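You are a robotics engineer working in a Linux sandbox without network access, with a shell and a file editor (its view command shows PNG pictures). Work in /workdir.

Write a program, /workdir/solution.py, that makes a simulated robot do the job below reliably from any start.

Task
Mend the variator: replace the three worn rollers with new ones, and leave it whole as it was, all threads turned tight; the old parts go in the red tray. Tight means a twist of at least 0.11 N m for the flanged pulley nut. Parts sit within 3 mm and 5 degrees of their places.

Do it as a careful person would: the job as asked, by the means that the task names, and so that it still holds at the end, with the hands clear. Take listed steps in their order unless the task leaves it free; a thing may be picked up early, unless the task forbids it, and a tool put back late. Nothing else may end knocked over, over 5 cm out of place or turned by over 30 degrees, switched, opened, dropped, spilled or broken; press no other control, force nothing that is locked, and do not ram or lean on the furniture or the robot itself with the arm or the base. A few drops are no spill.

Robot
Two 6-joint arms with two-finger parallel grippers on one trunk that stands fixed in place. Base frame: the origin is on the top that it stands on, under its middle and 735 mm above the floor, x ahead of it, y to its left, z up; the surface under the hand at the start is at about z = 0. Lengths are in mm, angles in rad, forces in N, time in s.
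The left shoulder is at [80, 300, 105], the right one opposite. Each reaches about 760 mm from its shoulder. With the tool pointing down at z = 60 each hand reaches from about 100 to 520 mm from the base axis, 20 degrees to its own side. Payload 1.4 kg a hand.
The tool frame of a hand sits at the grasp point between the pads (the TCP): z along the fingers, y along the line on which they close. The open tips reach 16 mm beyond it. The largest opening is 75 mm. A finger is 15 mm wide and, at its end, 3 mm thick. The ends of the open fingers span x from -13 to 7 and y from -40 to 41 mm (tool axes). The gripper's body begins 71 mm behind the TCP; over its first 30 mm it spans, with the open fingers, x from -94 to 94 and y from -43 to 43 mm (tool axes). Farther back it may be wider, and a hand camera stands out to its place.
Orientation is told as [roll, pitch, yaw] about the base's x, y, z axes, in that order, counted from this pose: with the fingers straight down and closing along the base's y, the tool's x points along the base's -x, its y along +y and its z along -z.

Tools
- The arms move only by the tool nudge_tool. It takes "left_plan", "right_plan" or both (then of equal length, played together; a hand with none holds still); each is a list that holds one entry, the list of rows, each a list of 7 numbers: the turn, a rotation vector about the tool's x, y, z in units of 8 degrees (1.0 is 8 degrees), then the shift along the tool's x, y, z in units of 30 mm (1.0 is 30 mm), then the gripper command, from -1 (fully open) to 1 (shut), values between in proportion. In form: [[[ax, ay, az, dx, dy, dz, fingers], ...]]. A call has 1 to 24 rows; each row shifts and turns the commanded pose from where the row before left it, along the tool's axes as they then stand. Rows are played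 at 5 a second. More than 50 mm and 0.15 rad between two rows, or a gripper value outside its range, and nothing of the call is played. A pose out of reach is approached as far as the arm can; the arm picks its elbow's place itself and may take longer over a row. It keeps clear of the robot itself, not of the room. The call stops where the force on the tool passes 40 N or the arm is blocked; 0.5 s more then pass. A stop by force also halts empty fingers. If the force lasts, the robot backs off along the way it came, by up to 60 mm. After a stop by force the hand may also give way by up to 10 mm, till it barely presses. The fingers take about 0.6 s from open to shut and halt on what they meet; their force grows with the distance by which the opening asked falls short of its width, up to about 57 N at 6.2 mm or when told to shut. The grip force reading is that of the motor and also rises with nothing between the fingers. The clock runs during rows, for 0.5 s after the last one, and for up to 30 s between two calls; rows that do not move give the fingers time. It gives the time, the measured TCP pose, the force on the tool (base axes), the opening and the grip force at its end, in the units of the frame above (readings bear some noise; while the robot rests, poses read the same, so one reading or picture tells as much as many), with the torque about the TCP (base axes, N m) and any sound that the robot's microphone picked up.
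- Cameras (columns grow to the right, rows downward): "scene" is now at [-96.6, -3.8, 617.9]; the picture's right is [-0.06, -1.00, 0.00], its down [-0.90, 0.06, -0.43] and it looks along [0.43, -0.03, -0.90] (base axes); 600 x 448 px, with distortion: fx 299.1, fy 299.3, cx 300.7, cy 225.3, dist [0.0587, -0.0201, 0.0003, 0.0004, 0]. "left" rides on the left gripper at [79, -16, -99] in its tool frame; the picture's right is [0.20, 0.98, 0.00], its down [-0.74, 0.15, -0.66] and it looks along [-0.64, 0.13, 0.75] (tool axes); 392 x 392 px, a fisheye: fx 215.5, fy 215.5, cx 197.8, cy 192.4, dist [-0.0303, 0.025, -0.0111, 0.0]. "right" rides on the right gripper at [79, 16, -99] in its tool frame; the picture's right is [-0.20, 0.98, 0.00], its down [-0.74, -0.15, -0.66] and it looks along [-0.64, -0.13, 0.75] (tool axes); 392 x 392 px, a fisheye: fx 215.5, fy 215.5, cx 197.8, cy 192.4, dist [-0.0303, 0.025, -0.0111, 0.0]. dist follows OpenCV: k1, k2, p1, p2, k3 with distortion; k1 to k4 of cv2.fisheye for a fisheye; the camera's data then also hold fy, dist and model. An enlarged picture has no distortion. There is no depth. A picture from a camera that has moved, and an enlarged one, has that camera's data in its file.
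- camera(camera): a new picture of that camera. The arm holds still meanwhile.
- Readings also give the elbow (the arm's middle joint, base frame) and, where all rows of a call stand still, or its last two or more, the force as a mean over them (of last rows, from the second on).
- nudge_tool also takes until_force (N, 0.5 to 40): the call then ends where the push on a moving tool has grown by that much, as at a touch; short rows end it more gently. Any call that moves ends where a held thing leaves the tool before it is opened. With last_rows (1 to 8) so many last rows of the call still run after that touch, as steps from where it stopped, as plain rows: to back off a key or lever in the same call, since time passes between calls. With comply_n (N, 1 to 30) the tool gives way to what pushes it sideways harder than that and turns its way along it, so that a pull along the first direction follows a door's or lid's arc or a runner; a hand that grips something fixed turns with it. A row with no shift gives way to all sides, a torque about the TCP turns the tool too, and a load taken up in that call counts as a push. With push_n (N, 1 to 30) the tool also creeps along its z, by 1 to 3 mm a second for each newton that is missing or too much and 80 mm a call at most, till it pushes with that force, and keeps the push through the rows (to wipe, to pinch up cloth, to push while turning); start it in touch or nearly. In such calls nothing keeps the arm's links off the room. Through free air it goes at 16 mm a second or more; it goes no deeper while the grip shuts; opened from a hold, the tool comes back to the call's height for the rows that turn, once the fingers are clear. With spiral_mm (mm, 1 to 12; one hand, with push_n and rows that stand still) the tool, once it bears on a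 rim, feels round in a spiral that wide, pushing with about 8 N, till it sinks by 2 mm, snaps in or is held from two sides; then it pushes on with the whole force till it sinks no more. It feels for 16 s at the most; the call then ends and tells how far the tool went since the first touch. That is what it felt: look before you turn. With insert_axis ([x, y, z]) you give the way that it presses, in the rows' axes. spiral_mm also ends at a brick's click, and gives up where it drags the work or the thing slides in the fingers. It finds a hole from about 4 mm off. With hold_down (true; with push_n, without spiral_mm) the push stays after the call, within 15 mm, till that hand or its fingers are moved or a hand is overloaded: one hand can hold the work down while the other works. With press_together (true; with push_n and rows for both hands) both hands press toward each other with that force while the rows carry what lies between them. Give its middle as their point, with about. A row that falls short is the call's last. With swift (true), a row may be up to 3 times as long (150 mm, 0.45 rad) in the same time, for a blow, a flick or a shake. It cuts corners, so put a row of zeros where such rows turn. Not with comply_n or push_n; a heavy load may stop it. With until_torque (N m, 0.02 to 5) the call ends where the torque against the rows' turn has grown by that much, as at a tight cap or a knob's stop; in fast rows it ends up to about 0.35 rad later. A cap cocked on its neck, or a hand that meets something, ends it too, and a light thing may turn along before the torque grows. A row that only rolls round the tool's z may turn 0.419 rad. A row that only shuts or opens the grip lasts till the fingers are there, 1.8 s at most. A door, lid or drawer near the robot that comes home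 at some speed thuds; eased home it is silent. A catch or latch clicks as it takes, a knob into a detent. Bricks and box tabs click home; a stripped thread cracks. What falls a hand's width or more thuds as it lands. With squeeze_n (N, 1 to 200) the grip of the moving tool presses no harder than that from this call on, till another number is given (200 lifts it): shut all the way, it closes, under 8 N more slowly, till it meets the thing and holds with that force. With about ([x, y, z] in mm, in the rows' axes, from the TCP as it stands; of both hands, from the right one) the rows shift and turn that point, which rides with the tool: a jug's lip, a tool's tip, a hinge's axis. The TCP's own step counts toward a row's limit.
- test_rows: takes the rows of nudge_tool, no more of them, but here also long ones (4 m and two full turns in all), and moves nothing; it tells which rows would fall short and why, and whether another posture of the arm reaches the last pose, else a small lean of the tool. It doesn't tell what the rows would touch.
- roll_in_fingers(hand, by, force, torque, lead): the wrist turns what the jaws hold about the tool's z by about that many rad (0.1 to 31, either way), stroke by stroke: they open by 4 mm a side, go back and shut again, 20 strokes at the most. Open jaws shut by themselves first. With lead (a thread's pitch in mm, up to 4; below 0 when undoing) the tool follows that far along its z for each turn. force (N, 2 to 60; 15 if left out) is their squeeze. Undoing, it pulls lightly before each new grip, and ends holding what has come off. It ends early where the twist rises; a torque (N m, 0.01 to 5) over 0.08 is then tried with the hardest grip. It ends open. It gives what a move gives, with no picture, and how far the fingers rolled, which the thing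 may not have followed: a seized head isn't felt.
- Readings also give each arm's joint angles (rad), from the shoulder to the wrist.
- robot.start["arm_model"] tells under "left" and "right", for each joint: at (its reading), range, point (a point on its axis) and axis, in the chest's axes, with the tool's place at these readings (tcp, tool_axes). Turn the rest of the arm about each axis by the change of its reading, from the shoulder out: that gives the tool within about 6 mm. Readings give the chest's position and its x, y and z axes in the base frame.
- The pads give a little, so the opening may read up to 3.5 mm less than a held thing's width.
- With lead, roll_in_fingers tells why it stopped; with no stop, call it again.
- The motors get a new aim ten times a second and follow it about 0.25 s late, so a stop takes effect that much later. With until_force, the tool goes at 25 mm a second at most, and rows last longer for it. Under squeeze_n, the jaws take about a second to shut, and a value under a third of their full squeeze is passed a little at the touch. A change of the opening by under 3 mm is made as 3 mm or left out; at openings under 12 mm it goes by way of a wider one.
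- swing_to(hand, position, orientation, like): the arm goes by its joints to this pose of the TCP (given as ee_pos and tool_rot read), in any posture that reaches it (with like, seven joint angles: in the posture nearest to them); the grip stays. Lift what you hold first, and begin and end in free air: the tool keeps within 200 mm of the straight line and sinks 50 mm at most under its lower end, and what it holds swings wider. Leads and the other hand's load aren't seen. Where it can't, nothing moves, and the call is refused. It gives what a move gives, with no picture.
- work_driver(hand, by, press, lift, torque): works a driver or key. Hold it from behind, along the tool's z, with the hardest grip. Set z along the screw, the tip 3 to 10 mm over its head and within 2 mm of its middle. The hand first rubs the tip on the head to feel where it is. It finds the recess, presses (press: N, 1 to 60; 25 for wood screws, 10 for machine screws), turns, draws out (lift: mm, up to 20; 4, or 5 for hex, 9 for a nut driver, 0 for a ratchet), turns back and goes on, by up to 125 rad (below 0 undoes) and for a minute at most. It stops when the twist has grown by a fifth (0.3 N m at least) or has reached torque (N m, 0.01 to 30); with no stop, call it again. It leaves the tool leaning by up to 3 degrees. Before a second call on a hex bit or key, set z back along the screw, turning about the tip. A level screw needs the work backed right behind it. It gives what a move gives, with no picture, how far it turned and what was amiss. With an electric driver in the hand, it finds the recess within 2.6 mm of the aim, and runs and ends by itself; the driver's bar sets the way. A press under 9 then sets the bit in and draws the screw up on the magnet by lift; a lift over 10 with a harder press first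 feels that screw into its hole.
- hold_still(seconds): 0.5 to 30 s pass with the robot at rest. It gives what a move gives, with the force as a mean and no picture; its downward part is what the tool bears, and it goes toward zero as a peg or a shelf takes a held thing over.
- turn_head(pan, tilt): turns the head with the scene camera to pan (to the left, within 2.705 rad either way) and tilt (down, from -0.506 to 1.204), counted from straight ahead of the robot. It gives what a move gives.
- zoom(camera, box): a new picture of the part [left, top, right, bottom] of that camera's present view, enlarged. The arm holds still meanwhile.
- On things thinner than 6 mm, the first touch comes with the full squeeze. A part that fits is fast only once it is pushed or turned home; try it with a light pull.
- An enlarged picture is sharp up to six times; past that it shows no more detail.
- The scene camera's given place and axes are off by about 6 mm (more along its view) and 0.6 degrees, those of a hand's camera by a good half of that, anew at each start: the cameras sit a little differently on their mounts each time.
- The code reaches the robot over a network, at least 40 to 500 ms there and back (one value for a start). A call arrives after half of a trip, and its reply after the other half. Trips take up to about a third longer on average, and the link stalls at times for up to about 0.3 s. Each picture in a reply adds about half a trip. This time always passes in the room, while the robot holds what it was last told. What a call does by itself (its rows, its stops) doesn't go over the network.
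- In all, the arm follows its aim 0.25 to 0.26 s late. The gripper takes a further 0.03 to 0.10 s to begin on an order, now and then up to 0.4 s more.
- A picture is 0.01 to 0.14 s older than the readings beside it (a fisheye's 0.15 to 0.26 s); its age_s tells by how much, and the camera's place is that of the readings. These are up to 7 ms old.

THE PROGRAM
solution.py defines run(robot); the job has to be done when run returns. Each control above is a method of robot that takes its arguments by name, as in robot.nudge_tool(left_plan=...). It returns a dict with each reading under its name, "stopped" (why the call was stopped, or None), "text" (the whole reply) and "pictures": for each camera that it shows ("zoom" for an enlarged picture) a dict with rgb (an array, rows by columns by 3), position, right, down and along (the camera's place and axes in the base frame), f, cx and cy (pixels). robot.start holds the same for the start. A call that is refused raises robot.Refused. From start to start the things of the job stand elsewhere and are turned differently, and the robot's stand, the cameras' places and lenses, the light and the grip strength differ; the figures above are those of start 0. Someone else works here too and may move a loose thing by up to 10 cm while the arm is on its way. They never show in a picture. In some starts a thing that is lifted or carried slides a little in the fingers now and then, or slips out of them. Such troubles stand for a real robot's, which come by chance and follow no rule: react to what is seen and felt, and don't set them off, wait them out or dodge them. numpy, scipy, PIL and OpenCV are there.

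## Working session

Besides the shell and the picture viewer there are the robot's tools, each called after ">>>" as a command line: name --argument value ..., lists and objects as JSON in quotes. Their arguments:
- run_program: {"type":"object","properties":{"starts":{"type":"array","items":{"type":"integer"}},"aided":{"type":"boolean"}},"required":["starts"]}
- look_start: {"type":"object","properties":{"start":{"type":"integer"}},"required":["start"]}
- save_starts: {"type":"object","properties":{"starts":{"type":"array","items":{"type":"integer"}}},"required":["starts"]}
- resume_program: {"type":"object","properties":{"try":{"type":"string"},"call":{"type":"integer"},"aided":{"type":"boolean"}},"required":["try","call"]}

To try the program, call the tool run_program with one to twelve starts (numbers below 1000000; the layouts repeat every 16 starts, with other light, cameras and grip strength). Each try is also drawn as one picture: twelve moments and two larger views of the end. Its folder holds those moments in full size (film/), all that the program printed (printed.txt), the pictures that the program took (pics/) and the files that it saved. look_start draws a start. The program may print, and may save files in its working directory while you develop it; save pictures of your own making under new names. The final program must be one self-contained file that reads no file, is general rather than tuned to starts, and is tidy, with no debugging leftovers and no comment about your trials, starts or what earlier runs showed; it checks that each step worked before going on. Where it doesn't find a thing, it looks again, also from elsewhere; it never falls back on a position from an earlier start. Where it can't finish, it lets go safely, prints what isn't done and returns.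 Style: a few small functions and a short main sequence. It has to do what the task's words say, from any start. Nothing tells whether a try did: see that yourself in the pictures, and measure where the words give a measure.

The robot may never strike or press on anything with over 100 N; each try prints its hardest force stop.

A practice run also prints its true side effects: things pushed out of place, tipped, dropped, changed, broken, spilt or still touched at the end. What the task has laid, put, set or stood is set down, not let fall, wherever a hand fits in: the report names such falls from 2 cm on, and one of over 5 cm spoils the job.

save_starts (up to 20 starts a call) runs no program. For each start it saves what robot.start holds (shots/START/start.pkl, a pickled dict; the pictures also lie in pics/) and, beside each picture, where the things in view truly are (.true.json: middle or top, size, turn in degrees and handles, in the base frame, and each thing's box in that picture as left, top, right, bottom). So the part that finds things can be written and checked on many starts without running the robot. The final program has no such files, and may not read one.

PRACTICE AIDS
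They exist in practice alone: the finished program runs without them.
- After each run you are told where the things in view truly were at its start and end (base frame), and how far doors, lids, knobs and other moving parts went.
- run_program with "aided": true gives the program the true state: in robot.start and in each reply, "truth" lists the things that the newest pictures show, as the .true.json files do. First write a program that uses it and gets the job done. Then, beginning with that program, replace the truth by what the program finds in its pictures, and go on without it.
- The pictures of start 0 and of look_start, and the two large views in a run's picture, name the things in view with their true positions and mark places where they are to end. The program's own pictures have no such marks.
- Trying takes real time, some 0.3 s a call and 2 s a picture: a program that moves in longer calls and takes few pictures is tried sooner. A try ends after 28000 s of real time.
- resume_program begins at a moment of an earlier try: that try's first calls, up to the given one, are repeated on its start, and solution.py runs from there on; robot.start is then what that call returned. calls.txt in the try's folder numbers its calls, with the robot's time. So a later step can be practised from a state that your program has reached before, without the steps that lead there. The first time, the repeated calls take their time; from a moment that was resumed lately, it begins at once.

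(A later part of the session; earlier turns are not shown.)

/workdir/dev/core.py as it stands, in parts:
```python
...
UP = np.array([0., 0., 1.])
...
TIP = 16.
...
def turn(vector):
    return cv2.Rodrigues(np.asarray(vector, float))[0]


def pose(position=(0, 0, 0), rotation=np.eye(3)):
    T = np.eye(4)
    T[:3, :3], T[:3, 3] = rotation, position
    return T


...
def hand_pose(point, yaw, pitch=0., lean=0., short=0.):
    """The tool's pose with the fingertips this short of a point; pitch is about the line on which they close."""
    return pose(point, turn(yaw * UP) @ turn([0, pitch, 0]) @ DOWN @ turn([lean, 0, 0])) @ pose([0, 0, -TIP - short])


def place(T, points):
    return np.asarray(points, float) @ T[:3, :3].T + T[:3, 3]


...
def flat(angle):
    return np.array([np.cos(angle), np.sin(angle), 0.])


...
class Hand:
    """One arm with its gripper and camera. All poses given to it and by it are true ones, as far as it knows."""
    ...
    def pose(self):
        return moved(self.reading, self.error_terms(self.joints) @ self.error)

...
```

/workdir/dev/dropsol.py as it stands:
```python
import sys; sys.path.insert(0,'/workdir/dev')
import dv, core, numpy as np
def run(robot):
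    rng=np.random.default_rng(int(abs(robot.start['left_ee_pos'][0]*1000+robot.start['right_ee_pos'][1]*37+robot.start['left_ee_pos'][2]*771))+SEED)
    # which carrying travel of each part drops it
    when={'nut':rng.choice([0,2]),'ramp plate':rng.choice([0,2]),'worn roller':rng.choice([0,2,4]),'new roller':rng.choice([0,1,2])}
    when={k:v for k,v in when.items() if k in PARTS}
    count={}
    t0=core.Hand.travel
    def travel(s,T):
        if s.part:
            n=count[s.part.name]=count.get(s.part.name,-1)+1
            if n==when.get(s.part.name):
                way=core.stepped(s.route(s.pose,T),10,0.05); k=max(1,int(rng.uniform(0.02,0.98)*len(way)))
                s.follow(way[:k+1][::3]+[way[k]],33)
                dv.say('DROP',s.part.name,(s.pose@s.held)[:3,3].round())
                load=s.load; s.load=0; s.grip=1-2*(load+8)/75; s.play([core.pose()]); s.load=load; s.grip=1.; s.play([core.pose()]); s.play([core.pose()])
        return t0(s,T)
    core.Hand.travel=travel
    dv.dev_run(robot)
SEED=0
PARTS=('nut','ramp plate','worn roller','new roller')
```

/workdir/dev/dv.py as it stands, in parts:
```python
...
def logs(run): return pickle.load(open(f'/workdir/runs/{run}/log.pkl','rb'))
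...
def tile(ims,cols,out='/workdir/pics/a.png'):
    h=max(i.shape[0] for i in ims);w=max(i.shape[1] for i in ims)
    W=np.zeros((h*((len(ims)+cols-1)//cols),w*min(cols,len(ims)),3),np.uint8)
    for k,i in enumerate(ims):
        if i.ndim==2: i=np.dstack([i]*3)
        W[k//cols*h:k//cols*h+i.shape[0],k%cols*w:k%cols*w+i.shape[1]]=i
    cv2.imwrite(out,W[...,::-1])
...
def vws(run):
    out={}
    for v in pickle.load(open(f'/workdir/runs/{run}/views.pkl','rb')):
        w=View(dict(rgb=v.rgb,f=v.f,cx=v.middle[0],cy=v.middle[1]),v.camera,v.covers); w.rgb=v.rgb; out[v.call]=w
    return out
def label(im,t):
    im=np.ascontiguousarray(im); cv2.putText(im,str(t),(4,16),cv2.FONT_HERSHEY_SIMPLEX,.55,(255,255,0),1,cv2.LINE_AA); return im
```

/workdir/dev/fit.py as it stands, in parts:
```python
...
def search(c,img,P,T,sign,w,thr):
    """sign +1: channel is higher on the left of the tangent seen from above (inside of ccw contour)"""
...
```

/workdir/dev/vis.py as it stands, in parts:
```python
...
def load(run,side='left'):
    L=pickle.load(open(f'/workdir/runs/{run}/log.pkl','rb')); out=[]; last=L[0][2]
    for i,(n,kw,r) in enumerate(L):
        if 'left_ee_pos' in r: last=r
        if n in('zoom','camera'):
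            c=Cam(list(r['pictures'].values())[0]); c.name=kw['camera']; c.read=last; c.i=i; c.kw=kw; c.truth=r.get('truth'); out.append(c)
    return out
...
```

>>> run_program --starts '[13,14,16,18,19,20,22,24]' --aided true

```text
start 13: the program ran to its end; ended at 1008 s after 489 calls; force stops 0; side effects: none; picture: runs/023_start13/film.png
truly, at the start (base frame, mm): finned sheave middle [275.0, 30.0, 33.0], turned -90.0 degrees; sliding sheave middle [275.0, 30.0, 67.0], turned -90.0 degrees; green roller middle [281.0, 158.0, 20.0], turned 106.0 degrees; green roller middle [405.0, 227.0, 10.0], turned -110.0 degrees; green roller middle [380.0, -47.0, 10.0], turned -133.0 degrees; dark ramp plate middle [274.0, 30.0, 89.0], turned -90.0 degrees; flanged pulley nut middle [275.0, 30.0, 108.0], turned -90.0 degrees; red tray top [297.0, -148.0, 4.0], turned -87.0 degrees; new spark plug middle [360.0, 310.0, 39.0], turned -90.0 degrees; red plug boot middle [362.0, 360.0, 40.0], turned 0.0 degrees; thick head washer middle [285.0, 310.0, 27.0], turned -90.0 degrees; tall head nut middle [370.0, 410.0, 32.0], turned -90.0 degrees; thick head washer middle [285.0, 360.0, 27.0], turned -90.0 degrees; tall head nut middle [325.0, 410.0, 32.0], turned -90.0 degrees; wooden peg board middle [300.0, 385.0, 15.0], turned -90.0 degrees; thick head washer middle [285.0, 410.0, 27.0], turned -90.0 degrees
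truly, at the end (base frame, mm): finned sheave middle [275.0, 30.0, 33.0], turned -91.0 degrees; steel boss middle [275.0, 30.0, 65.0], turned -91.0 degrees; sliding sheave middle [275.0, 30.0, 67.0], turned -93.0 degrees; green roller middle [273.0, 1.0, 70.0], turned 87.0 degrees; green roller middle [299.0, 14.0, 70.0], turned -33.0 degrees; green roller middle [302.0, 43.0, 70.0], turned -153.0 degrees; green roller middle [276.0, 59.0, 70.0], turned 87.0 degrees; green roller middle [250.0, 46.0, 70.0], turned -33.0 degrees; green roller middle [248.0, 16.0, 70.0], turned -153.0 degrees; dark ramp plate middle [131.0, 110.0, 12.0], turned -173.0 degrees; flanged pulley nut middle [192.0, 108.0, 7.0], turned -3.0 degrees; worn roller middle [329.0, -163.0, 14.0], turned -154.0 degrees; worn roller middle [262.0, -123.0, 14.0], turned 41.0 degrees; worn roller middle [278.0, -155.0, 14.0], turned 33.0 degrees; red tray top [297.0, -150.0, 4.0], turned -87.0 degrees; new spark plug middle [360.0, 310.0, 39.0], turned -90.0 degrees
A try failed: the nut slipped out of the left hand.
A try failed: the ramp plate slipped out of the left hand.
A try failed: the worn roller slipped out of the right hand.
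A try failed: the new roller slipped out of the left hand.
A try failed: the left fingers shut to 0.0 mm, not 27.6.
A try failed: the left fingers shut to 0.0 mm, not 27.6.
A try failed: the left fingers shut to 0.0 mm, not 27.6.
A try failed: the left fingers shut to 0.0 mm, not 27.6.
A try failed: the left fingers shut to 0.0 mm, not 27.6.
A try failed: the left fingers shut to 0.0 mm, not 27.6.
A try failed: the left fingers shut to 0.0 mm, not 27.6.
Stopped: too many tries failed. Not done: put the ramp plate on, screw the nut tight.

start 14: the program ran to its end; ended at 700 s after 310 calls; force stops 0; side effects: none; picture: runs/023_start14/film.png
truly, at the start (base frame, mm): finned sheave middle [225.0, -70.0, 33.0], turned -90.0 degrees; sliding sheave middle [225.0, -70.0, 67.0], turned -90.0 degrees; green roller middle [84.0, 17.0, 10.0], turned 18.0 degrees; green roller middle [362.0, -60.0, 10.0], turned 73.0 degrees; green roller middle [112.0, 100.0, 10.0], turned -42.0 degrees; dark ramp plate middle [224.0, -70.0, 89.0], turned -90.0 degrees; flanged pulley nut middle [225.0, -70.0, 108.0], turned -90.0 degrees; red tray top [272.0, -224.0, 4.0], turned -88.0 degrees; tall head nut middle [320.0, 310.0, 32.0], turned -90.0 degrees; red plug boot middle [312.0, 260.0, 40.0], turned 0.0 degrees; tall head nut middle [320.0, 360.0, 32.0], turned -90.0 degrees; new spark plug middle [310.0, 210.0, 39.0], turned -90.0 degrees; tall head nut middle [275.0, 310.0, 32.0], turned -90.0 degrees; tall head nut middle [275.0, 360.0, 32.0], turned -90.0 degrees; wooden peg board middle [250.0, 285.0, 15.0], turned -90.0 degrees; red tray middle [272.0, -224.0, 14.0], turned -88.0 degrees
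truly, at the end (base frame, mm): finned sheave middle [225.0, -70.0, 33.0], turned -89.0 degrees; steel boss middle [225.0, -69.0, 65.0], turned -90.0 degrees; sliding sheave middle [225.0, -69.0, 67.0], turned -83.0 degrees; green roller middle [84.0, 17.0, 10.0], turned 18.0 degrees; green roller middle [252.0, -81.0, 70.0], turned -23.0 degrees; green roller middle [362.0, -60.0, 10.0], turned 73.0 degrees; green roller middle [221.0, -40.0, 70.0], turned 97.0 degrees; green roller middle [112.0, 100.0, 10.0], turned -42.0 degrees; green roller middle [201.0, -87.0, 70.0], turned -143.0 degrees; dark ramp plate middle [334.0, -358.0, 12.0], turned -75.0 degrees; flanged pulley nut middle [238.0, -335.0, 7.0], turned -101.0 degrees; worn roller middle [229.0, -98.0, 74.0], turned -99.0 degrees; worn roller middle [253.0, -227.0, 14.0], turned 20.0 degrees; worn roller middle [303.0, -232.0, 14.0], turned 15.0 degrees; red tray top [272.0, -224.0, 4.0], turned -88.0 degrees; tall head nut middle [320.0, 310.0, 32.0], turned -90.0 degrees
A try failed: the worn roller slipped out of the right hand.
A try failed: the right fingers shut to 0.0 mm, not 14.4.
A try failed: the right fingers shut to 0.0 mm, not 14.4.
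A try failed: the right fingers shut to 0.0 mm, not 14.4.
A try failed: the right fingers shut to 0.0 mm, not 14.4.
A try failed: the right fingers shut to 0.0 mm, not 14.4.
A try failed: the right fingers shut to 0.0 mm, not 14.4.
Stopped: too many tries failed. Not done: lay the worn rollers in the tray, put the new rollers in, put the ramp plate on, screw the nut tight.

start 16: the program ran to its end; ended at 1394 s after 705 calls; force stops 0; side effects: none; picture: runs/023_start16/film.png
truly, at the start (base frame, mm): finned sheave middle [225.0, 30.0, 33.0], turned -90.0 degrees; sliding sheave middle [225.0, 30.0, 67.0], turned -90.0 degrees; green roller middle [348.0, 93.0, 10.0], turned -156.0 degrees; green roller middle [339.0, 137.0, 8.0], turned 68.0 degrees; green roller middle [65.0, 63.0, 10.0], turned 146.0 degrees; dark ramp plate middle [224.0, 30.0, 89.0], turned -90.0 degrees; flanged pulley nut middle [225.0, 30.0, 108.0], turned -90.0 degrees; red tray top [290.0, -164.0, 4.0], turned -83.0 degrees; new spark plug middle [310.0, 310.0, 39.0], turned -90.0 degrees; red plug boot middle [312.0, 360.0, 40.0], turned 0.0 degrees; tall head nut middle [320.0, 410.0, 32.0], turned -90.0 degrees; thick head washer middle [235.0, 310.0, 27.0], turned -90.0 degrees; tall head nut middle [275.0, 410.0, 32.0], turned -90.0 degrees; thick head washer middle [235.0, 360.0, 27.0], turned -90.0 degrees; tall head nut middle [320.0, 460.0, 32.0], turned -90.0 degrees; wooden peg board middle [250.0, 385.0, 15.0], turned -90.0 degrees
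truly, at the end (base frame, mm): finned sheave middle [224.0, 30.0, 33.0], turned -90.0 degrees; steel boss middle [226.0, 30.0, 65.0], turned -90.0 degrees; sliding sheave middle [226.0, 29.0, 67.0], turned -106.0 degrees; green roller middle [348.0, 93.0, 10.0], turned -156.0 degrees; green roller middle [246.0, 8.0, 70.0], turned -46.0 degrees; green roller middle [263.0, 19.0, 75.0], turned 20.0 degrees; green roller middle [234.0, 58.0, 70.0], turned 74.0 degrees; green roller middle [138.0, -118.0, 10.0], turned 65.0 degrees; green roller middle [198.0, 22.0, 70.0], turned -166.0 degrees; dark ramp plate middle [105.0, 135.0, 12.0], turned -72.0 degrees; flanged pulley nut middle [370.0, 247.0, 7.0], turned 21.0 degrees; worn roller middle [246.0, -140.0, 14.0], turned -143.0 degrees; worn roller middle [326.0, -172.0, 14.0], turned 24.0 degrees; worn roller middle [271.0, -159.0, 14.0], turned 32.0 degrees; red tray top [290.0, -164.0, 4.0], turned -83.0 degrees; new spark plug middle [310.0, 310.0, 39.0], turned -90.0 degrees
A try failed: the worn roller slipped out of the right hand.
A try failed: the new roller slipped out of the left hand.
A try failed: a new roller does not go into its channel.
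A try failed: a new roller does not go into its channel.
A try failed: a new roller does not go into its channel.
A try failed: a new roller does not go into its channel.
A try failed: a new roller does not go into its channel.
A try failed: a new roller does not go into its channel.
Stopped: too many tries failed. Not done: put the new rollers in, put the ramp plate on, screw the nut tight.

start 18: the program ran to its end; ended at 501 s after 256 calls; force stops 0; side effects: none; picture: runs/023_start18/film.png
truly, at the start (base frame, mm): finned sheave middle [275.0, -20.0, 33.0], turned -90.0 degrees; sliding sheave middle [275.0, -20.0, 67.0], turned -90.0 degrees; green roller middle [358.0, 122.0, 20.0], turned -140.0 degrees; green roller middle [121.0, 27.0, 10.0], turned -85.0 degrees; green roller middle [422.0, 55.0, 10.0], turned -131.0 degrees; dark ramp plate middle [274.0, -20.0, 89.0], turned -90.0 degrees; flanged pulley nut middle [275.0, -20.0, 108.0], turned -90.0 degrees; red tray top [245.0, -203.0, 4.0], turned -118.0 degrees; red plug boot middle [362.0, 310.0, 40.0], turned 0.0 degrees; new spark plug middle [360.0, 260.0, 39.0], turned -90.0 degrees; tall head nut middle [370.0, 360.0, 32.0], turned -90.0 degrees; tall head nut middle [325.0, 360.0, 32.0], turned -90.0 degrees; thick head washer middle [285.0, 310.0, 27.0], turned -90.0 degrees; tall head nut middle [370.0, 410.0, 32.0], turned -90.0 degrees; thick head washer middle [285.0, 260.0, 27.0], turned -90.0 degrees; wooden peg board middle [300.0, 335.0, 15.0], turned -90.0 degrees
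truly, at the end (base frame, mm): finned sheave middle [275.0, -20.0, 33.0], turned -90.0 degrees; steel boss middle [275.0, -20.0, 65.0], turned -90.0 degrees; sliding sheave middle [275.0, -20.0, 67.0], turned -90.0 degrees; green roller middle [358.0, 122.0, 20.0], turned -140.0 degrees; green roller middle [300.0, -35.0, 70.0], turned -30.0 degrees; green roller middle [121.0, 27.0, 10.0], turned -85.0 degrees; green roller middle [275.0, 9.0, 70.0], turned 90.0 degrees; green roller middle [422.0, 55.0, 10.0], turned -131.0 degrees; green roller middle [249.0, -35.0, 70.0], turned -150.0 degrees; dark ramp plate middle [229.0, -68.0, 55.0], turned -63.0 degrees; flanged pulley nut middle [246.0, -321.0, 7.0], turned -97.0 degrees; worn roller middle [275.0, -49.0, 70.0], turned -90.0 degrees; worn roller middle [300.0, -5.0, 70.0], turned 30.0 degrees; worn roller middle [249.0, -5.0, 70.0], turned 150.0 degrees; red tray top [245.0, -203.0, 4.0], turned -118.0 degrees; red plug boot middle [362.0, 310.0, 40.0], turned 0.0 degrees
A try failed: the ramp plate slipped out of the right hand.
A try failed: the ramp plate was not found.
A try failed: the ramp plate was not found.
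A try failed: the ramp plate was not found.
A try failed: the ramp plate was not found.
A try failed: the ramp plate was not found.
A try failed: the ramp plate was not found.
Stopped: too many tries failed. Not done: take the ramp plate off, lay the worn rollers in the tray, put the new rollers in, put the ramp plate on, screw the nut tight.

start 19: the program ran to its end; ended at 1188 s after 1186 calls; force stops 0; side effects: worn roller was dropped, not set down; picture: runs/023_start19/film.png
truly, at the start (base frame, mm): finned sheave middle [275.0, 30.0, 33.0], turned -90.0 degrees; sliding sheave middle [275.0, 30.0, 67.0], turned -90.0 degrees; green roller middle [151.0, 35.0, 10.0], turned -35.0 degrees; green roller middle [123.0, 227.0, 20.0], turned 109.0 degrees; green roller middle [387.0, 203.0, 10.0], turned 163.0 degrees; dark ramp plate middle [274.0, 30.0, 89.0], turned -90.0 degrees; flanged pulley nut middle [275.0, 30.0, 108.0], turned -90.0 degrees; red tray top [267.0, -160.0, 4.0], turned -121.0 degrees; new spark plug middle [360.0, 310.0, 39.0], turned -90.0 degrees; red plug boot middle [362.0, 360.0, 40.0], turned 0.0 degrees; thick head washer middle [285.0, 310.0, 27.0], turned -90.0 degrees; tall head nut middle [370.0, 410.0, 32.0], turned -90.0 degrees; thick head washer middle [285.0, 360.0, 27.0], turned -90.0 degrees; tall head nut middle [325.0, 410.0, 32.0], turned -90.0 degrees; wooden peg board middle [300.0, 385.0, 15.0], turned -90.0 degrees; thick head washer middle [285.0, 410.0, 27.0], turned -90.0 degrees
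truly, at the end (base frame, mm): finned sheave middle [275.0, 30.0, 33.0], turned -90.0 degrees; steel boss middle [275.0, 30.0, 65.0], turned -90.0 degrees; sliding sheave middle [275.0, 30.0, 67.0], turned -91.0 degrees; green roller middle [249.0, 45.0, 70.0], turned -31.0 degrees; green roller middle [300.0, 15.0, 70.0], turned -31.0 degrees; green roller middle [15.0, 340.0, 8.0], turned -102.0 degrees; green roller middle [275.0, 60.0, 70.0], turned 89.0 degrees; green roller middle [300.0, 44.0, 70.0], turned -150.0 degrees; green roller middle [249.0, 16.0, 70.0], turned -151.0 degrees; dark ramp plate middle [124.0, -58.0, 12.0], turned -39.0 degrees; flanged pulley nut middle [233.0, 113.0, 12.0], turned 42.0 degrees; worn roller middle [238.0, -162.0, 14.0], turned -142.0 degrees; worn roller middle [276.0, -129.0, 14.0], turned 32.0 degrees; worn roller middle [290.0, -194.0, 14.0], turned 24.0 degrees; red tray top [267.0, -160.0, 4.0], turned -121.0 degrees; new spark plug middle [360.0, 310.0, 39.0], turned -90.0 degrees
A try failed: the nut slipped out of the left hand.
A try failed: the worn roller slipped out of the right hand.
A worn roller that slipped is not on the table; it may not be in the tray.
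A try failed: the new roller is out of reach.
A try failed: the new roller is out of reach.
A try failed: the left arm came too near the robot itself.
A try failed: the new roller slipped out of the left hand.
A try failed: the new roller is out of reach.
A try failed: the new roller is out of reach.
A try failed: the new roller is out of reach.
Stopped: too many tries failed. Not done: put the new rollers in, put the ramp plate on, screw the nut tight.

start 20: the program ran to its end; ended at 634 s after 284 calls; force stops 0; side effects: none; picture: runs/023_start20/film.png
truly, at the start (base frame, mm): finned sheave middle [275.0, -20.0, 33.0], turned -90.0 degrees; sliding sheave middle [275.0, -20.0, 67.0], turned -90.0 degrees; green roller middle [379.0, -39.0, 10.0], turned -71.0 degrees; green roller middle [167.0, 210.0, 10.0], turned -16.0 degrees; green roller middle [130.0, 35.0, 10.0], turned -37.0 degrees; dark ramp plate middle [274.0, -20.0, 89.0], turned -90.0 degrees; flanged pulley nut middle [275.0, -20.0, 108.0], turned -90.0 degrees; red tray top [324.0, -192.0, 4.0], turned -110.0 degrees; red plug boot middle [362.0, 310.0, 40.0], turned 0.0 degrees; new spark plug middle [360.0, 260.0, 39.0], turned -90.0 degrees; tall head nut middle [370.0, 360.0, 32.0], turned -90.0 degrees; tall head nut middle [325.0, 360.0, 32.0], turned -90.0 degrees; thick head washer middle [285.0, 310.0, 27.0], turned -90.0 degrees; tall head nut middle [370.0, 410.0, 32.0], turned -90.0 degrees; thick head washer middle [285.0, 260.0, 27.0], turned -90.0 degrees; wooden peg board middle [300.0, 335.0, 15.0], turned -90.0 degrees
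truly, at the end (base frame, mm): finned sheave middle [275.0, -20.0, 33.0], turned -90.0 degrees; sliding sheave middle [275.0, -20.0, 67.0], turned -90.0 degrees; green roller middle [379.0, -39.0, 10.0], turned -71.0 degrees; green roller middle [167.0, 210.0, 10.0], turned -16.0 degrees; green roller middle [130.0, 35.0, 10.0], turned -37.0 degrees; dark ramp plate middle [265.0, -30.0, 111.0], turned -90.0 degrees; flanged pulley nut middle [256.0, -299.0, 7.0], turned -90.0 degrees; red tray top [324.0, -192.0, 4.0], turned -110.0 degrees; red plug boot middle [362.0, 310.0, 40.0], turned 0.0 degrees; new spark plug middle [360.0, 260.0, 39.0], turned -90.0 degrees; tall head nut middle [370.0, 360.0, 32.0], turned -90.0 degrees; tall head nut middle [325.0, 360.0, 32.0], turned -90.0 degrees; tall head nut middle [370.0, 410.0, 32.0], turned -90.0 degrees; thick head washer middle [285.0, 310.0, 27.0], turned -90.0 degrees; thick head washer middle [285.0, 260.0, 27.0], turned -90.0 degrees; wooden peg board middle [300.0, 335.0, 15.0], turned -90.0 degrees
A try failed: the nut slipped out of the right hand.
A try failed: the ramp plate slipped out of the right hand.
A try failed: the ramp plate was not found.
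A try failed: the ramp plate was not found.
A try failed: the ramp plate was not found.
A try failed: the ramp plate was not found.
A try failed: the ramp plate was not found.
A try failed: the ramp plate was not found.
Stopped: too many tries failed. Not done: take the ramp plate off, lay the worn rollers in the tray, put the new rollers in, put the ramp plate on, screw the nut tight.

start 22: the program ran to its end; ended at 900 s after 494 calls; force stops 0; side effects: none; picture: runs/023_start22/film.png
truly, at the start (base frame, mm): finned sheave middle [275.0, -20.0, 33.0], turned -90.0 degrees; sliding sheave middle [275.0, -20.0, 67.0], turned -90.0 degrees; green roller middle [271.0, 204.0, 20.0], turned 161.0 degrees; green roller middle [149.0, -58.0, 10.0], turned 112.0 degrees; green roller middle [219.0, 204.0, 20.0], turned 92.0 degrees; dark ramp plate middle [274.0, -20.0, 89.0], turned -90.0 degrees; flanged pulley nut middle [275.0, -20.0, 108.0], turned -90.0 degrees; red tray top [269.0, -204.0, 4.0], turned -115.0 degrees; red plug boot middle [362.0, 310.0, 40.0], turned 0.0 degrees; new spark plug middle [360.0, 260.0, 39.0], turned -90.0 degrees; tall head nut middle [370.0, 360.0, 32.0], turned -90.0 degrees; tall head nut middle [325.0, 360.0, 32.0], turned -90.0 degrees; tall head nut middle [370.0, 410.0, 32.0], turned -90.0 degrees; thick head washer middle [285.0, 310.0, 27.0], turned -90.0 degrees; thick head washer middle [285.0, 260.0, 27.0], turned -90.0 degrees; wooden peg board middle [300.0, 335.0, 15.0], turned -90.0 degrees
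truly, at the end (base frame, mm): finned sheave middle [275.0, -20.0, 33.0], turned -90.0 degrees; steel boss middle [275.0, -20.0, 65.0], turned -90.0 degrees; sliding sheave middle [275.0, -20.0, 67.0], turned -90.0 degrees; green roller middle [300.0, -5.0, 70.0], turned -150.0 degrees; green roller middle [300.0, -35.0, 70.0], turned -30.0 degrees; green roller middle [275.0, 9.0, 70.0], turned 90.0 degrees; green roller middle [250.0, -5.0, 70.0], turned 150.0 degrees; green roller middle [249.0, -35.0, 70.0], turned -150.0 degrees; dark ramp plate middle [167.0, -81.0, 21.0], turned -128.0 degrees; flanged pulley nut middle [239.0, -303.0, 7.0], turned -90.0 degrees; worn roller middle [315.0, -217.0, 14.0], turned -162.0 degrees; worn roller middle [285.0, -235.0, 14.0], turned 17.0 degrees; worn roller middle [258.0, -189.0, 14.0], turned 29.0 degrees; red tray top [271.0, -207.0, 4.0], turned -116.0 degrees; red plug boot middle [362.0, 310.0, 40.0], turned 0.0 degrees; new spark plug middle [360.0, 260.0, 39.0], turned -90.0 degrees
A try failed: the ramp plate slipped out of the right hand.
A try failed: the worn roller slipped out of the right hand.
A try failed: the new roller was not found.
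A try failed: the new roller was not found.
A try failed: the new roller was not found.
A try failed: the new roller was not found.
A try failed: the new roller was not found.
A try failed: the new roller was not found.
A try failed: the new roller was not found.
Stopped: too many tries failed. Not done: put the new rollers in, put the ramp plate on, screw the nut tight.

start 24: the program ran to its end; ended at 609 s after 311 calls; force stops 0; side effects: none; picture: runs/023_start24/film.png
truly, at the start (base frame, mm): finned sheave middle [275.0, -120.0, 33.0], turned -90.0 degrees; sliding sheave middle [275.0, -120.0, 67.0], turned -90.0 degrees; green roller middle [141.0, -72.0, 10.0], turned 62.0 degrees; green roller middle [114.0, 107.0, 10.0], turned 85.0 degrees; green roller middle [380.0, 7.0, 10.0], turned -154.0 degrees; dark ramp plate middle [274.0, -120.0, 89.0], turned -90.0 degrees; flanged pulley nut middle [275.0, -120.0, 108.0], turned -90.0 degrees; worn roller middle [275.0, -149.0, 70.0], turned -90.0 degrees; red tray top [302.0, -310.0, 4.0], turned -116.0 degrees; tall head nut middle [370.0, 310.0, 32.0], turned -90.0 degrees; tall head nut middle [370.0, 260.0, 32.0], turned -90.0 degrees; tall head nut middle [325.0, 310.0, 32.0], turned -90.0 degrees; tall head nut middle [325.0, 260.0, 32.0], turned -90.0 degrees; red plug boot middle [362.0, 210.0, 40.0], turned 0.0 degrees; thick head washer middle [285.0, 310.0, 27.0], turned -90.0 degrees; thick head washer middle [285.0, 260.0, 27.0], turned -90.0 degrees
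truly, at the end (base frame, mm): finned sheave middle [275.0, -120.0, 33.0], turned -90.0 degrees; steel boss middle [275.0, -120.0, 65.0], turned -92.0 degrees; sliding sheave middle [275.0, -119.0, 67.0], turned -129.0 degrees; green roller middle [141.0, -72.0, 10.0], turned 62.0 degrees; green roller middle [286.0, -147.0, 70.0], turned -69.0 degrees; green roller middle [114.0, 107.0, 10.0], turned 85.0 degrees; green roller middle [294.0, -96.0, 70.0], turned 51.0 degrees; green roller middle [380.0, 7.0, 10.0], turned -154.0 degrees; green roller middle [246.0, -114.0, 71.0], turned 171.0 degrees; dark ramp plate middle [77.0, -122.0, 12.0], turned -10.0 degrees; flanged pulley nut middle [188.0, -281.0, 7.0], turned 26.0 degrees; worn roller middle [257.0, -143.0, 70.0], turned -129.0 degrees; worn roller middle [303.0, -124.0, 70.0], turned -8.0 degrees; worn roller middle [240.0, -133.0, 75.0], turned 28.0 degrees; red tray top [302.0, -310.0, 4.0], turned -116.0 degrees; tall head nut middle [370.0, 310.0, 32.0], turned -90.0 degrees
A try failed: the nut slipped out of the right hand.
A try failed: the worn roller slipped out of the right hand.
A try failed: the right camera does not show the worn roller where it should be.
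A worn roller that slipped is not on the table; it may not be in the tray.
A try failed: the right fingers shut to 0.7 mm, not 14.4.
A try failed: the right fingers shut to 0.0 mm, not 14.4.
A try failed: the right fingers shut to 0.7 mm, not 14.4.
A try failed: the right fingers shut to 0.0 mm, not 14.4.
A try failed: the right fingers shut to 0.0 mm, not 14.4.
Stopped: too many tries failed. Not done: lay the worn rollers in the tray, put the new rollers in, put the ramp plate on, screw the nut tight.
```

```bash
cd /workdir; for s in 13 14 16 18 19 20 22 24; do echo $s $(grep DROP runs/023_start$s/dbg.txt | tr '\n' ';'); done; cd dev; python3 - <<'EOF'
from dv import *
ims=[]
for s in (13,14,16,18,19,20,22,24):
    run=f'023_start{s}'; V=vws(run); L=logs(run)
    heads=[k for k,v in V.items() if v.rgb.shape[1]==600 and v.f<900]
    v=V[heads[-1]]
    tv=[t['centre'] for t in L[0][2]['truth'] if t['name']=='finned sheave'][0]
    ims.append(label(v.rgb[40:400,60:540].copy(),f'{s} #{heads[-1]}'))
tile(ims,3)
EOF
```

```text
13 DROP nut [196. 110. 133.];DROP ramp plate [218. 57. 127.];DROP worn roller [315. -46. 135.];DROP new roller [407. 232. 78.];
14 DROP worn roller [ 230. -107. 129.];
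16 DROP worn roller [286. -76. 135.];DROP new roller [257. 53. 140.];
18 DROP ramp plate [265. -28. 120.];
19 DROP nut [272. 29. 134.];DROP worn roller [ 274. -133. 136.];DROP new roller [188. 162. 133.];
20 DROP nut [ 255. -300. 130.];DROP ramp plate [270. -21. 125.];
22 DROP ramp plate [161. -77. 128.];DROP worn roller [ 291. -120. 134.];
24 DROP nut [ 250. -177. 132.];DROP worn roller [ 250. -135. 140.];
```

View /workdir/pics/a.png

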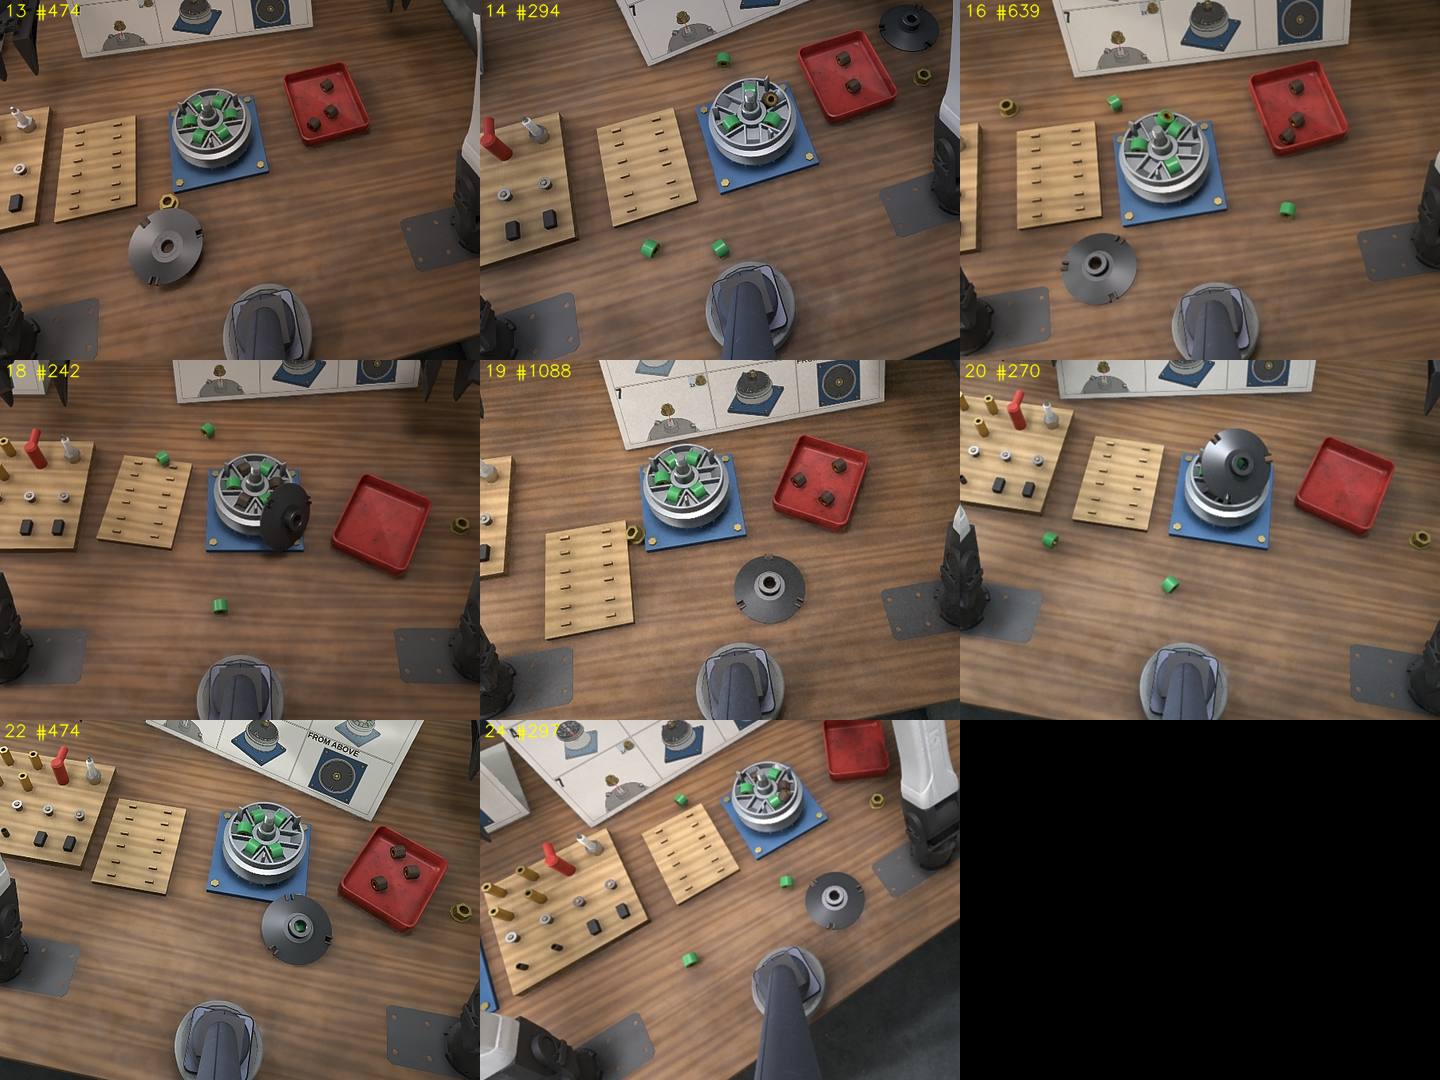

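```bash
cd /workdir
cat > solution.py <<'EOF'
import sys; sys.path.insert(0,'/workdir/dev')
from dv import *
import re
def run(robot):
    h=Hand(robot,'left'); out=[]
    def test(poses):
        rows=h.rows([h.reading]+poses)
        try: r=robot.test_rows(left_plan=[rows])
        except robot.Refused as e: print('refused',str(e)[:200]); return
        out.append((poses,r['text'][:600]))
    base=np.array([60,300,0.])
    for b in (-0.85,):
      for z in (10,30,50,80):
        for rel in (0,0.8,1.2,1.57,-0.8,-1.2,-1.57):
          for away in (0,0.2,0.4,0.6):
            ps=[]
            for r in np.arange(175,55,-5):
                T=hand_pose(base+r*flat(b)+z*UP,b+rel); tip=place(T,TIP*UP)
                T=pose(tip,turn(away*flat(b+np.pi/2))@T[:3,:3])@pose(-TIP*UP)
                ps.append(T)
            test(ps); out[-1]+=((b,z,rel,away),)
    pickle.dump(out,open('scan.pkl','wb'))
    print(out[0][1][:500])
EOF
```

```text
(no output)
```

>>> run_program --starts '[3]' --aided true

```text
start 3: the program ran to its end; ended at 34 s after 112 calls; force stops 0; side effects: none; picture: runs/024_start3/film.png
truly, at the start (base frame, mm): finned sheave middle [275.0, 30.0, 33.0], turned -90.0 degrees; sliding sheave middle [275.0, 30.0, 67.0], turned -90.0 degrees; green roller middle [151.0, 35.0, 10.0], turned -35.0 degrees; green roller middle [123.0, 227.0, 20.0], turned 109.0 degrees; green roller middle [387.0, 203.0, 10.0], turned 163.0 degrees; dark ramp plate middle [274.0, 30.0, 89.0], turned -90.0 degrees; flanged pulley nut middle [275.0, 30.0, 108.0], turned -90.0 degrees; red tray top [267.0, -160.0, 4.0], turned -121.0 degrees; new spark plug middle [360.0, 310.0, 39.0], turned -90.0 degrees; red plug boot middle [362.0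, 360.0, 40.0], turned 0.0 degrees; thick head washer middle [285.0, 310.0, 27.0], turned -90.0 degrees; tall head nut middle [370.0, 410.0, 32.0], turned -90.0 degrees; thick head washer middle [285.0, 360.0, 27.0], turned -90.0 degrees; tall head nut middle [325.0, 410.0, 32.0], turned -90.0 degrees; wooden peg board middle [300.0, 385.0, 15.0], turned -90.0 degrees; thick head washer middle [285.0, 410.0, 27.0], turned -90.0 degrees
truly, at the end (base frame, mm): finned sheave middle [275.0, 30.0, 33.0], turned -90.0 degrees; sliding sheave middle [275.0, 30.0, 67.0], turned -90.0 degrees; green roller middle [151.0, 35.0, 10.0], turned -35.0 degrees; green roller middle [123.0, 227.0, 20.0], turned 109.0 degrees; green roller middle [387.0, 203.0, 10.0], turned 163.0 degrees; dark ramp plate middle [274.0, 30.0, 89.0], turned -90.0 degrees; flanged pulley nut middle [275.0, 30.0, 108.0], turned -90.0 degrees; red tray top [267.0, -160.0, 4.0], turned -121.0 degrees; new spark plug middle [360.0, 310.0, 39.0], turned -90.0 degrees; red plug boot middle [362.0, 360.0, 40.0], turned 0.0 degrees; thick head washer middle [285.0, 310.0, 27.0], turned -90.0 degrees; tall head nut middle [370.0, 410.0, 32.0], turned -90.0 degrees; thick head washer middle [285.0, 360.0, 27.0], turned -90.0 degrees; tall head nut middle [325.0, 410.0, 32.0], turned -90.0 degrees; wooden peg board middle [300.0, 385.0, 15.0], turned -90.0 degrees; thick head washer middle [285.0, 410.0, 27.0], turned -90.0 degrees
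left hand would fall short: row 5, 6, 7, 8, 9, 10, 11, 12, 13, 14, 15, 16, 17, 18, 19, 20, 21, 22, 23, 24 (row 5: the arm would meet the robot's body; short by 6.0 mm and 0.0 rad; no clear posture reaches the last pose from here)
```

```bash
cd /workdir/dev && python3 - <<'EOF'
from dv import *
import re,collections
S=pickle.load(open('/workdir/runs/024_start3/scan.pkl','rb'))
R=np.arange(175,55,-5); tab=collections.defaultdict(dict)
for ps,t,(b,z,rel,away) in S:
    m=re.search(r'\(row (\d+): ([^;]*); short by ([\d.]+) mm',t)
    tab[z,away][rel]=f"{R[int(m[1])-1]+float(m[3]):4.0f}{'b' if 'body' in m[2] else '?'}" if m else ' ok  '
    if m and 'body' not in m[2]: last=m[2]
print('rel      ',sorted(tab[10,0]))
for k in tab: print(k,' '.join(tab[k][r] for r in sorted(tab[k])))
print(set(re.search(r'\(row (\d+): ([^;]*)',t)[2] for _,t,_ in S if 'short' in t))
EOF
grep -v "^      #\|    go \|sight #" /workdir/runs/023_start19/dbg.txt | grep -A3 "> grips new" | cut -c1-170 | head -50
```

```text
rel       [-1.57, -1.2, -0.8, 0, 0.8, 1.2, 1.57]
(10, 0)  151b  139b  137b  161b  102b  128b  132b
(10, 0.2)  137b  129b  127b  136b   85b  110b  116b
(10, 0.4)  126b  121b  120b  107b   69b   94b  111b
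(10, 0.6)  117b  118b  118b   90b   63b   79b  107b
(30, 0)  139b  133b  129b  154b  103b  128b  132b
(30, 0.2)  129b  127b  126b  126b   88b  111b  116b
(30, 0.4)  119b  123b  124b  103b   77b   96b  113b
(30, 0.6)  110b  119b  120b  103b   67b   81b  108b
(50, 0)  125b  128b  127b  140b  102b  125b  128b
(50, 0.2)  111b  125b  125b  109b   91b  109b  111b
(50, 0.4)   97b   97b   84b  103b   83b   98b   98b
(50, 0.6)   91b   90b   80b  103b   78b   91b   93b
(80, 0)  114b  113b  100b  108b  100b  114b  115b
(80, 0.2)  107b  106b   95b   91b   96b  107b  108b
(80, 0.4)  106?  104b   93b   75b   92b  104b  105?
(80, 0.6)  319?  295?  273?  246?  239?  245?  246?
{'joint 4 at its end (1 is at the shoulder)', "the arm would meet the robot's body"}
> grips new roller #317
  = 384 [('l', 14.4, [0.0, 0.0, -17.0]), ('l', 14.4, [0.0, 0.0, 163.0]), ('l', 14.4, [0.0, 6.0, -17.0])]
    spot new roller #321 met 0.96 at [383.2 204.1   7.7] z [-0.28 -0.96 -0.05] yaw -16.5 shift [-1.3 -0.3  1.3 -0.5 -0.  -0. ]
    spot new roller #324 met 1.00 at [382.8 203.1   7.4] z [-0.31 -0.95  0.01] yaw -17.9 shift [-0.3 -1.  -0.3 -2.7  1.8 -1.4]
--
> grips new roller #346
  = 216 [('l', 14.4, [0.0, 0.0, 144.0]), ('r', 14.4, [0.0, 0.0, 144.0]), ('l', 14.4, [0.0, -6.0, 144.0])]
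    spot new roller #352 met 0.89 at [147.9  34.4  10.9] z [0.59 0.81 0.03] yaw 143.7 shift [ 0.1 -0.2  2.3  3.  -1.5 -0.7]
    spot new roller #354 met 1.00 at [147.4  33.6  11.4] z [ 0.58  0.82 -0.01] yaw 144.8 shift [-0.6 -0.8  0.4 -2.6  0.5  1.1]
--
> grips new roller #377
  = 400 [('l', 14.4, [0.0, 0.0, -71.0]), ('l', 14.4, [-0.0, -6.0, -71.0]), ('l', 14.4, [0.0, 6.0, -71.0])]
!!! put_in_new_rollers Mishap('the new roller is out of reach') 
> free_hands #537
--
> grips new roller #543
  = 400 [('l', 14.4, [0.0, 0.0, -71.0]), ('l', 14.4, [0.0, 6.0, -71.0]), ('l', 14.4, [0.0, -6.0, -71.0])]
!!! put_in_new_rollers Mishap('the new roller is out of reach') 
> free_hands #703
--
> grips new roller #709
  = 400 [('l', 14.4, [0.0, 0.0, -71.0]), ('l', 14.4, [-0.0, 6.0, -71.0]), ('l', 14.4, [0.0, -6.0, -71.0])]
    spot new roller #768 met 0.86 at [120.4 229.5  19.8] z [-0.95 -0.32  0.  ] yaw -71.3 shift [-1.4  1.8  0.9  0.8 -1.6 -0.1]
   !! go the left arm came too near the robot itself
--
> grips new roller #776
  = 400 [('l', 14.4, [0.0, 0.0, -71.0]), ('l', 14.4, [-0.0, 6.0, -71.0]), ('l', 14.4, [0.0, -6.0, -71.0])]
    spot new roller #872 met 0.91 at [120.1 229.6  20.7] z [0.95 0.32 0.03] yaw 108.4 shift [-2.   1.8  1.7  1.7 -4.4 -0.4]
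    spot new roller #874 met 0.99 at [120.  229.1  21.4] z [ 0.95  0.32 -0.02] yaw 108.6 shift [-0.1 -0.5  0.6 -1.1  3.   0.2]
--
> grips new roller #892
  = 720 [('l', np.float64(19.3), [8.0, 27.0, 180.0]), ('r', np.float64(19.3), [8.0, 27.0, 180.0]), ('l', np.float64(19.3), [8.0, 20.0, 180.0])]
!!! put_in_new_rollers Mishap('the new roller is out of reach') 
> free_hands #983
--
> grips new roller #992
  = 720 [('l', np.float64(19.3), [8.0, 27.0, 180.0]), ('r', np.float64(19.3), [8.0, 27.0, 180.0]), ('l', np.float64(19.3), [8.0, 20.0, 180.0])]
!!! put_in_new_rollers Mishap('the new roller is out of reach') 
> free_hands #1083
--
> grips new roller #1092
  = 720 [('l', np.float64(19.3), [8.0, 27.0, 180.0]), ('l', np.float64(19.3), [0.0, 27.0, 180.0]), ('r', np.float64(19.3), [8.0, 27.0, 180.0])]
!!! put_in_new_rollers Mishap('the new roller is out of reach') 
> free_hands #1184
```

```bash
cd /workdir; for s in 24 14; do echo == $s; grep -v "^      #\|    go \|sight #" runs/023_start$s/dbg.txt | grep -A52 'DROP worn' | grep -v "^> \(look_down\|free_h\|read_ch\|ways_in\|take_out\)" | cut -c1-170 | head -42; done
```

```text
== 24
DROP worn roller [ 250. -135.  140.]
!!! take_out_worn_rollers Mishap('the worn roller slipped out of the right hand') 
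  = {'new': [0, 2, 4], 'worn': [3, 5], 'none': [1]} posts 60.0 wood [-0.45 -0.04  4.79]
> seek worn roller #169
    spots worn roller #170 [[238, -150, 85]]
> inspect worn roller #170
    spots worn roller #173 [[239, -153, 85]]
    identify worn roller #173 at [ 239. -153.   85.] None
    identify worn roller #173 at [ 238. -150.   85.] None
    spots worn roller #175 [[238, -150, 85]]
> inspect worn roller #175
    spots worn roller #178 [[240, -152, 85]]
    identify worn roller #178 at [ 240. -152.   85.] None
    identify worn roller #178 at [ 238. -150.   85.] -> [ 243.6 -153.9   86.7] z [-0.1  -0.    0.99]
  inspect = [ 243.57 -153.93   86.66] z [-0.1  -0.    0.99] yaw -0.0
  seek = [ 243.57 -153.93   86.66] z [-0.1  -0.    0.99] yaw -0.0
> pick worn roller #178
> grips worn roller #178
  = 386 [('r', np.float64(19.3), [0.0, -38.0, 150.0]), ('r', np.float64(19.3), [-0.0, 27.0, -60.0]), ('r', np.float64(19.3), [0.0, -38.0, 120.0])]
    spot worn roller #182 met 0.48 at [ 248.4 -148.8   85.5] z [-0.13  0.02  0.99] yaw -0.4 shift [ 4.8  5.1 -1.1 -1.  -1.4 -0.5]
    spot worn roller #184 met 0.41 None
!!! take_out_worn_rollers Mishap('the right camera does not show the worn roller where it should be') 
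  = {'new': [0, 2, 4], 'worn': [3, 5], 'none': [1]} posts 60.0 wood [-0.45 -0.04  4.79]
> seek worn roller #188
    spots worn roller #189 [[238, -150, 85]]
> inspect worn roller #189
    spots worn roller #192 [[238, -153, 85]]
    identify worn roller #192 at [ 238. -153.   85.] None
    identify worn roller #192 at [ 238. -150.   85.] None
    spots worn roller #194 [[238, -150, 85]]
> inspect worn roller #194
    spots worn roller #197 [[240, -151, 85]]
    identify worn roller #197 at [ 240. -151.   85.] None
    identify worn roller #197 at [ 238. -150.   85.] None
    spots worn roller #199 []
    spots worn roller #201 [[184, -272, 12]]
> inspect worn roller #201
    spots worn roller #204 []
    identify worn roller #204 at [ 184. -272.   12.] None
== 14
DROP worn roller [ 230. -107.  129.]
!!! take_out_worn_rollers Mishap('the worn roller slipped out of the right hand') 
  = {'new': [0, 2, 4], 'worn': [5], 'none': [1, 3]} posts -59.6 wood [-0.42 -0.04  4.53]
> enter_channel #223
    lower True miss [-0.77 -0.7  -1.36 -0.33  0.22 -0.34]
  enter_channel = True
   !! take the right fingers shut to 0.0 mm, not 14.4
!!! take_out_worn_rollers Mishap('the right fingers shut to 0.0 mm, not 14.4') 
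  = {'new': [0, 2, 4], 'worn': [5], 'none': [1, 3]} posts -54.4 wood [-0.42 -0.04  4.53]
> enter_channel #238
    lower True miss [-0.06  0.18 -0.45  0.52 -0.04  0.09]
  enter_channel = True
   !! take the right fingers shut to 0.0 mm, not 14.4
!!! take_out_worn_rollers Mishap('the right fingers shut to 0.0 mm, not 14.4') 
  = {'new': [0, 2, 4], 'worn': [5], 'none': [1, 3]} posts -48.8 wood [-0.42 -0.04  4.53]
> enter_channel #253
    lower True miss [ 0.35 -0.07 -1.02 -0.34 -0.05  0.22]
  enter_channel = True
   !! take the right fingers shut to 0.0 mm, not 14.4
!!! take_out_worn_rollers Mishap('the right fingers shut to 0.0 mm, not 14.4') 
  = {'new': [0, 2, 4], 'worn': [5], 'none': [1, 3]} posts -35.2 wood [-0.42 -0.04  4.53]
> enter_channel #266
    lower True miss [-1.23 -0.71 -1.39 -0.91  0.92  0.23]
  enter_channel = True
   !! take the right fingers shut to 0.0 mm, not 14.4
!!! take_out_worn_rollers Mishap('the right fingers shut to 0.0 mm, not 14.4') 
  = {'new': [0, 2, 4], 'worn': [5], 'none': [1, 3]} posts -42.4 wood [-0.42 -0.04  4.53]
> enter_channel #280
    lower True miss [-1.2  -0.52 -1.35 -0.72 -0.08  0.16]
  enter_channel = True
   !! take the right fingers shut to 0.0 mm, not 14.4
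!!! take_out_worn_rollers Mishap('the right fingers shut to 0.0 mm, not 14.4') 
```

```bash
cd /workdir/dev; python3 - <<'EOF'
from dv import *
ims=[]
for run,cs in (('023_start24',(169,173,182)),('023_start14',(223,226,228)),('023_start16',(640,660,690)),('023_start18',(242,246,246)),('023_start20',(270,274,274))):
    V=vws(run); L=logs(run)
    tv=np.array([t['centre'] for t in L[0][2]['truth'] if t['name']=='finned sheave'][0])*[1,1,0]
    ks=sorted(V); 
    for c in dict.fromkeys(cs):
        k=min([k for k in ks if k>=c] or [ks[-1]]); v=V[k]
        ims.append(label(cv2.resize(np.clip(v.rgb*min(2.,230/np.percentile(v.rgb,99)),0,255).astype(np.uint8)[:, -392-(v.rgb.shape[1]-392)//2:][:392,:392],(392,392)),f'{run[9:]} {k}'))
tile(ims,4)
EOF
```

```text
(no output)
```

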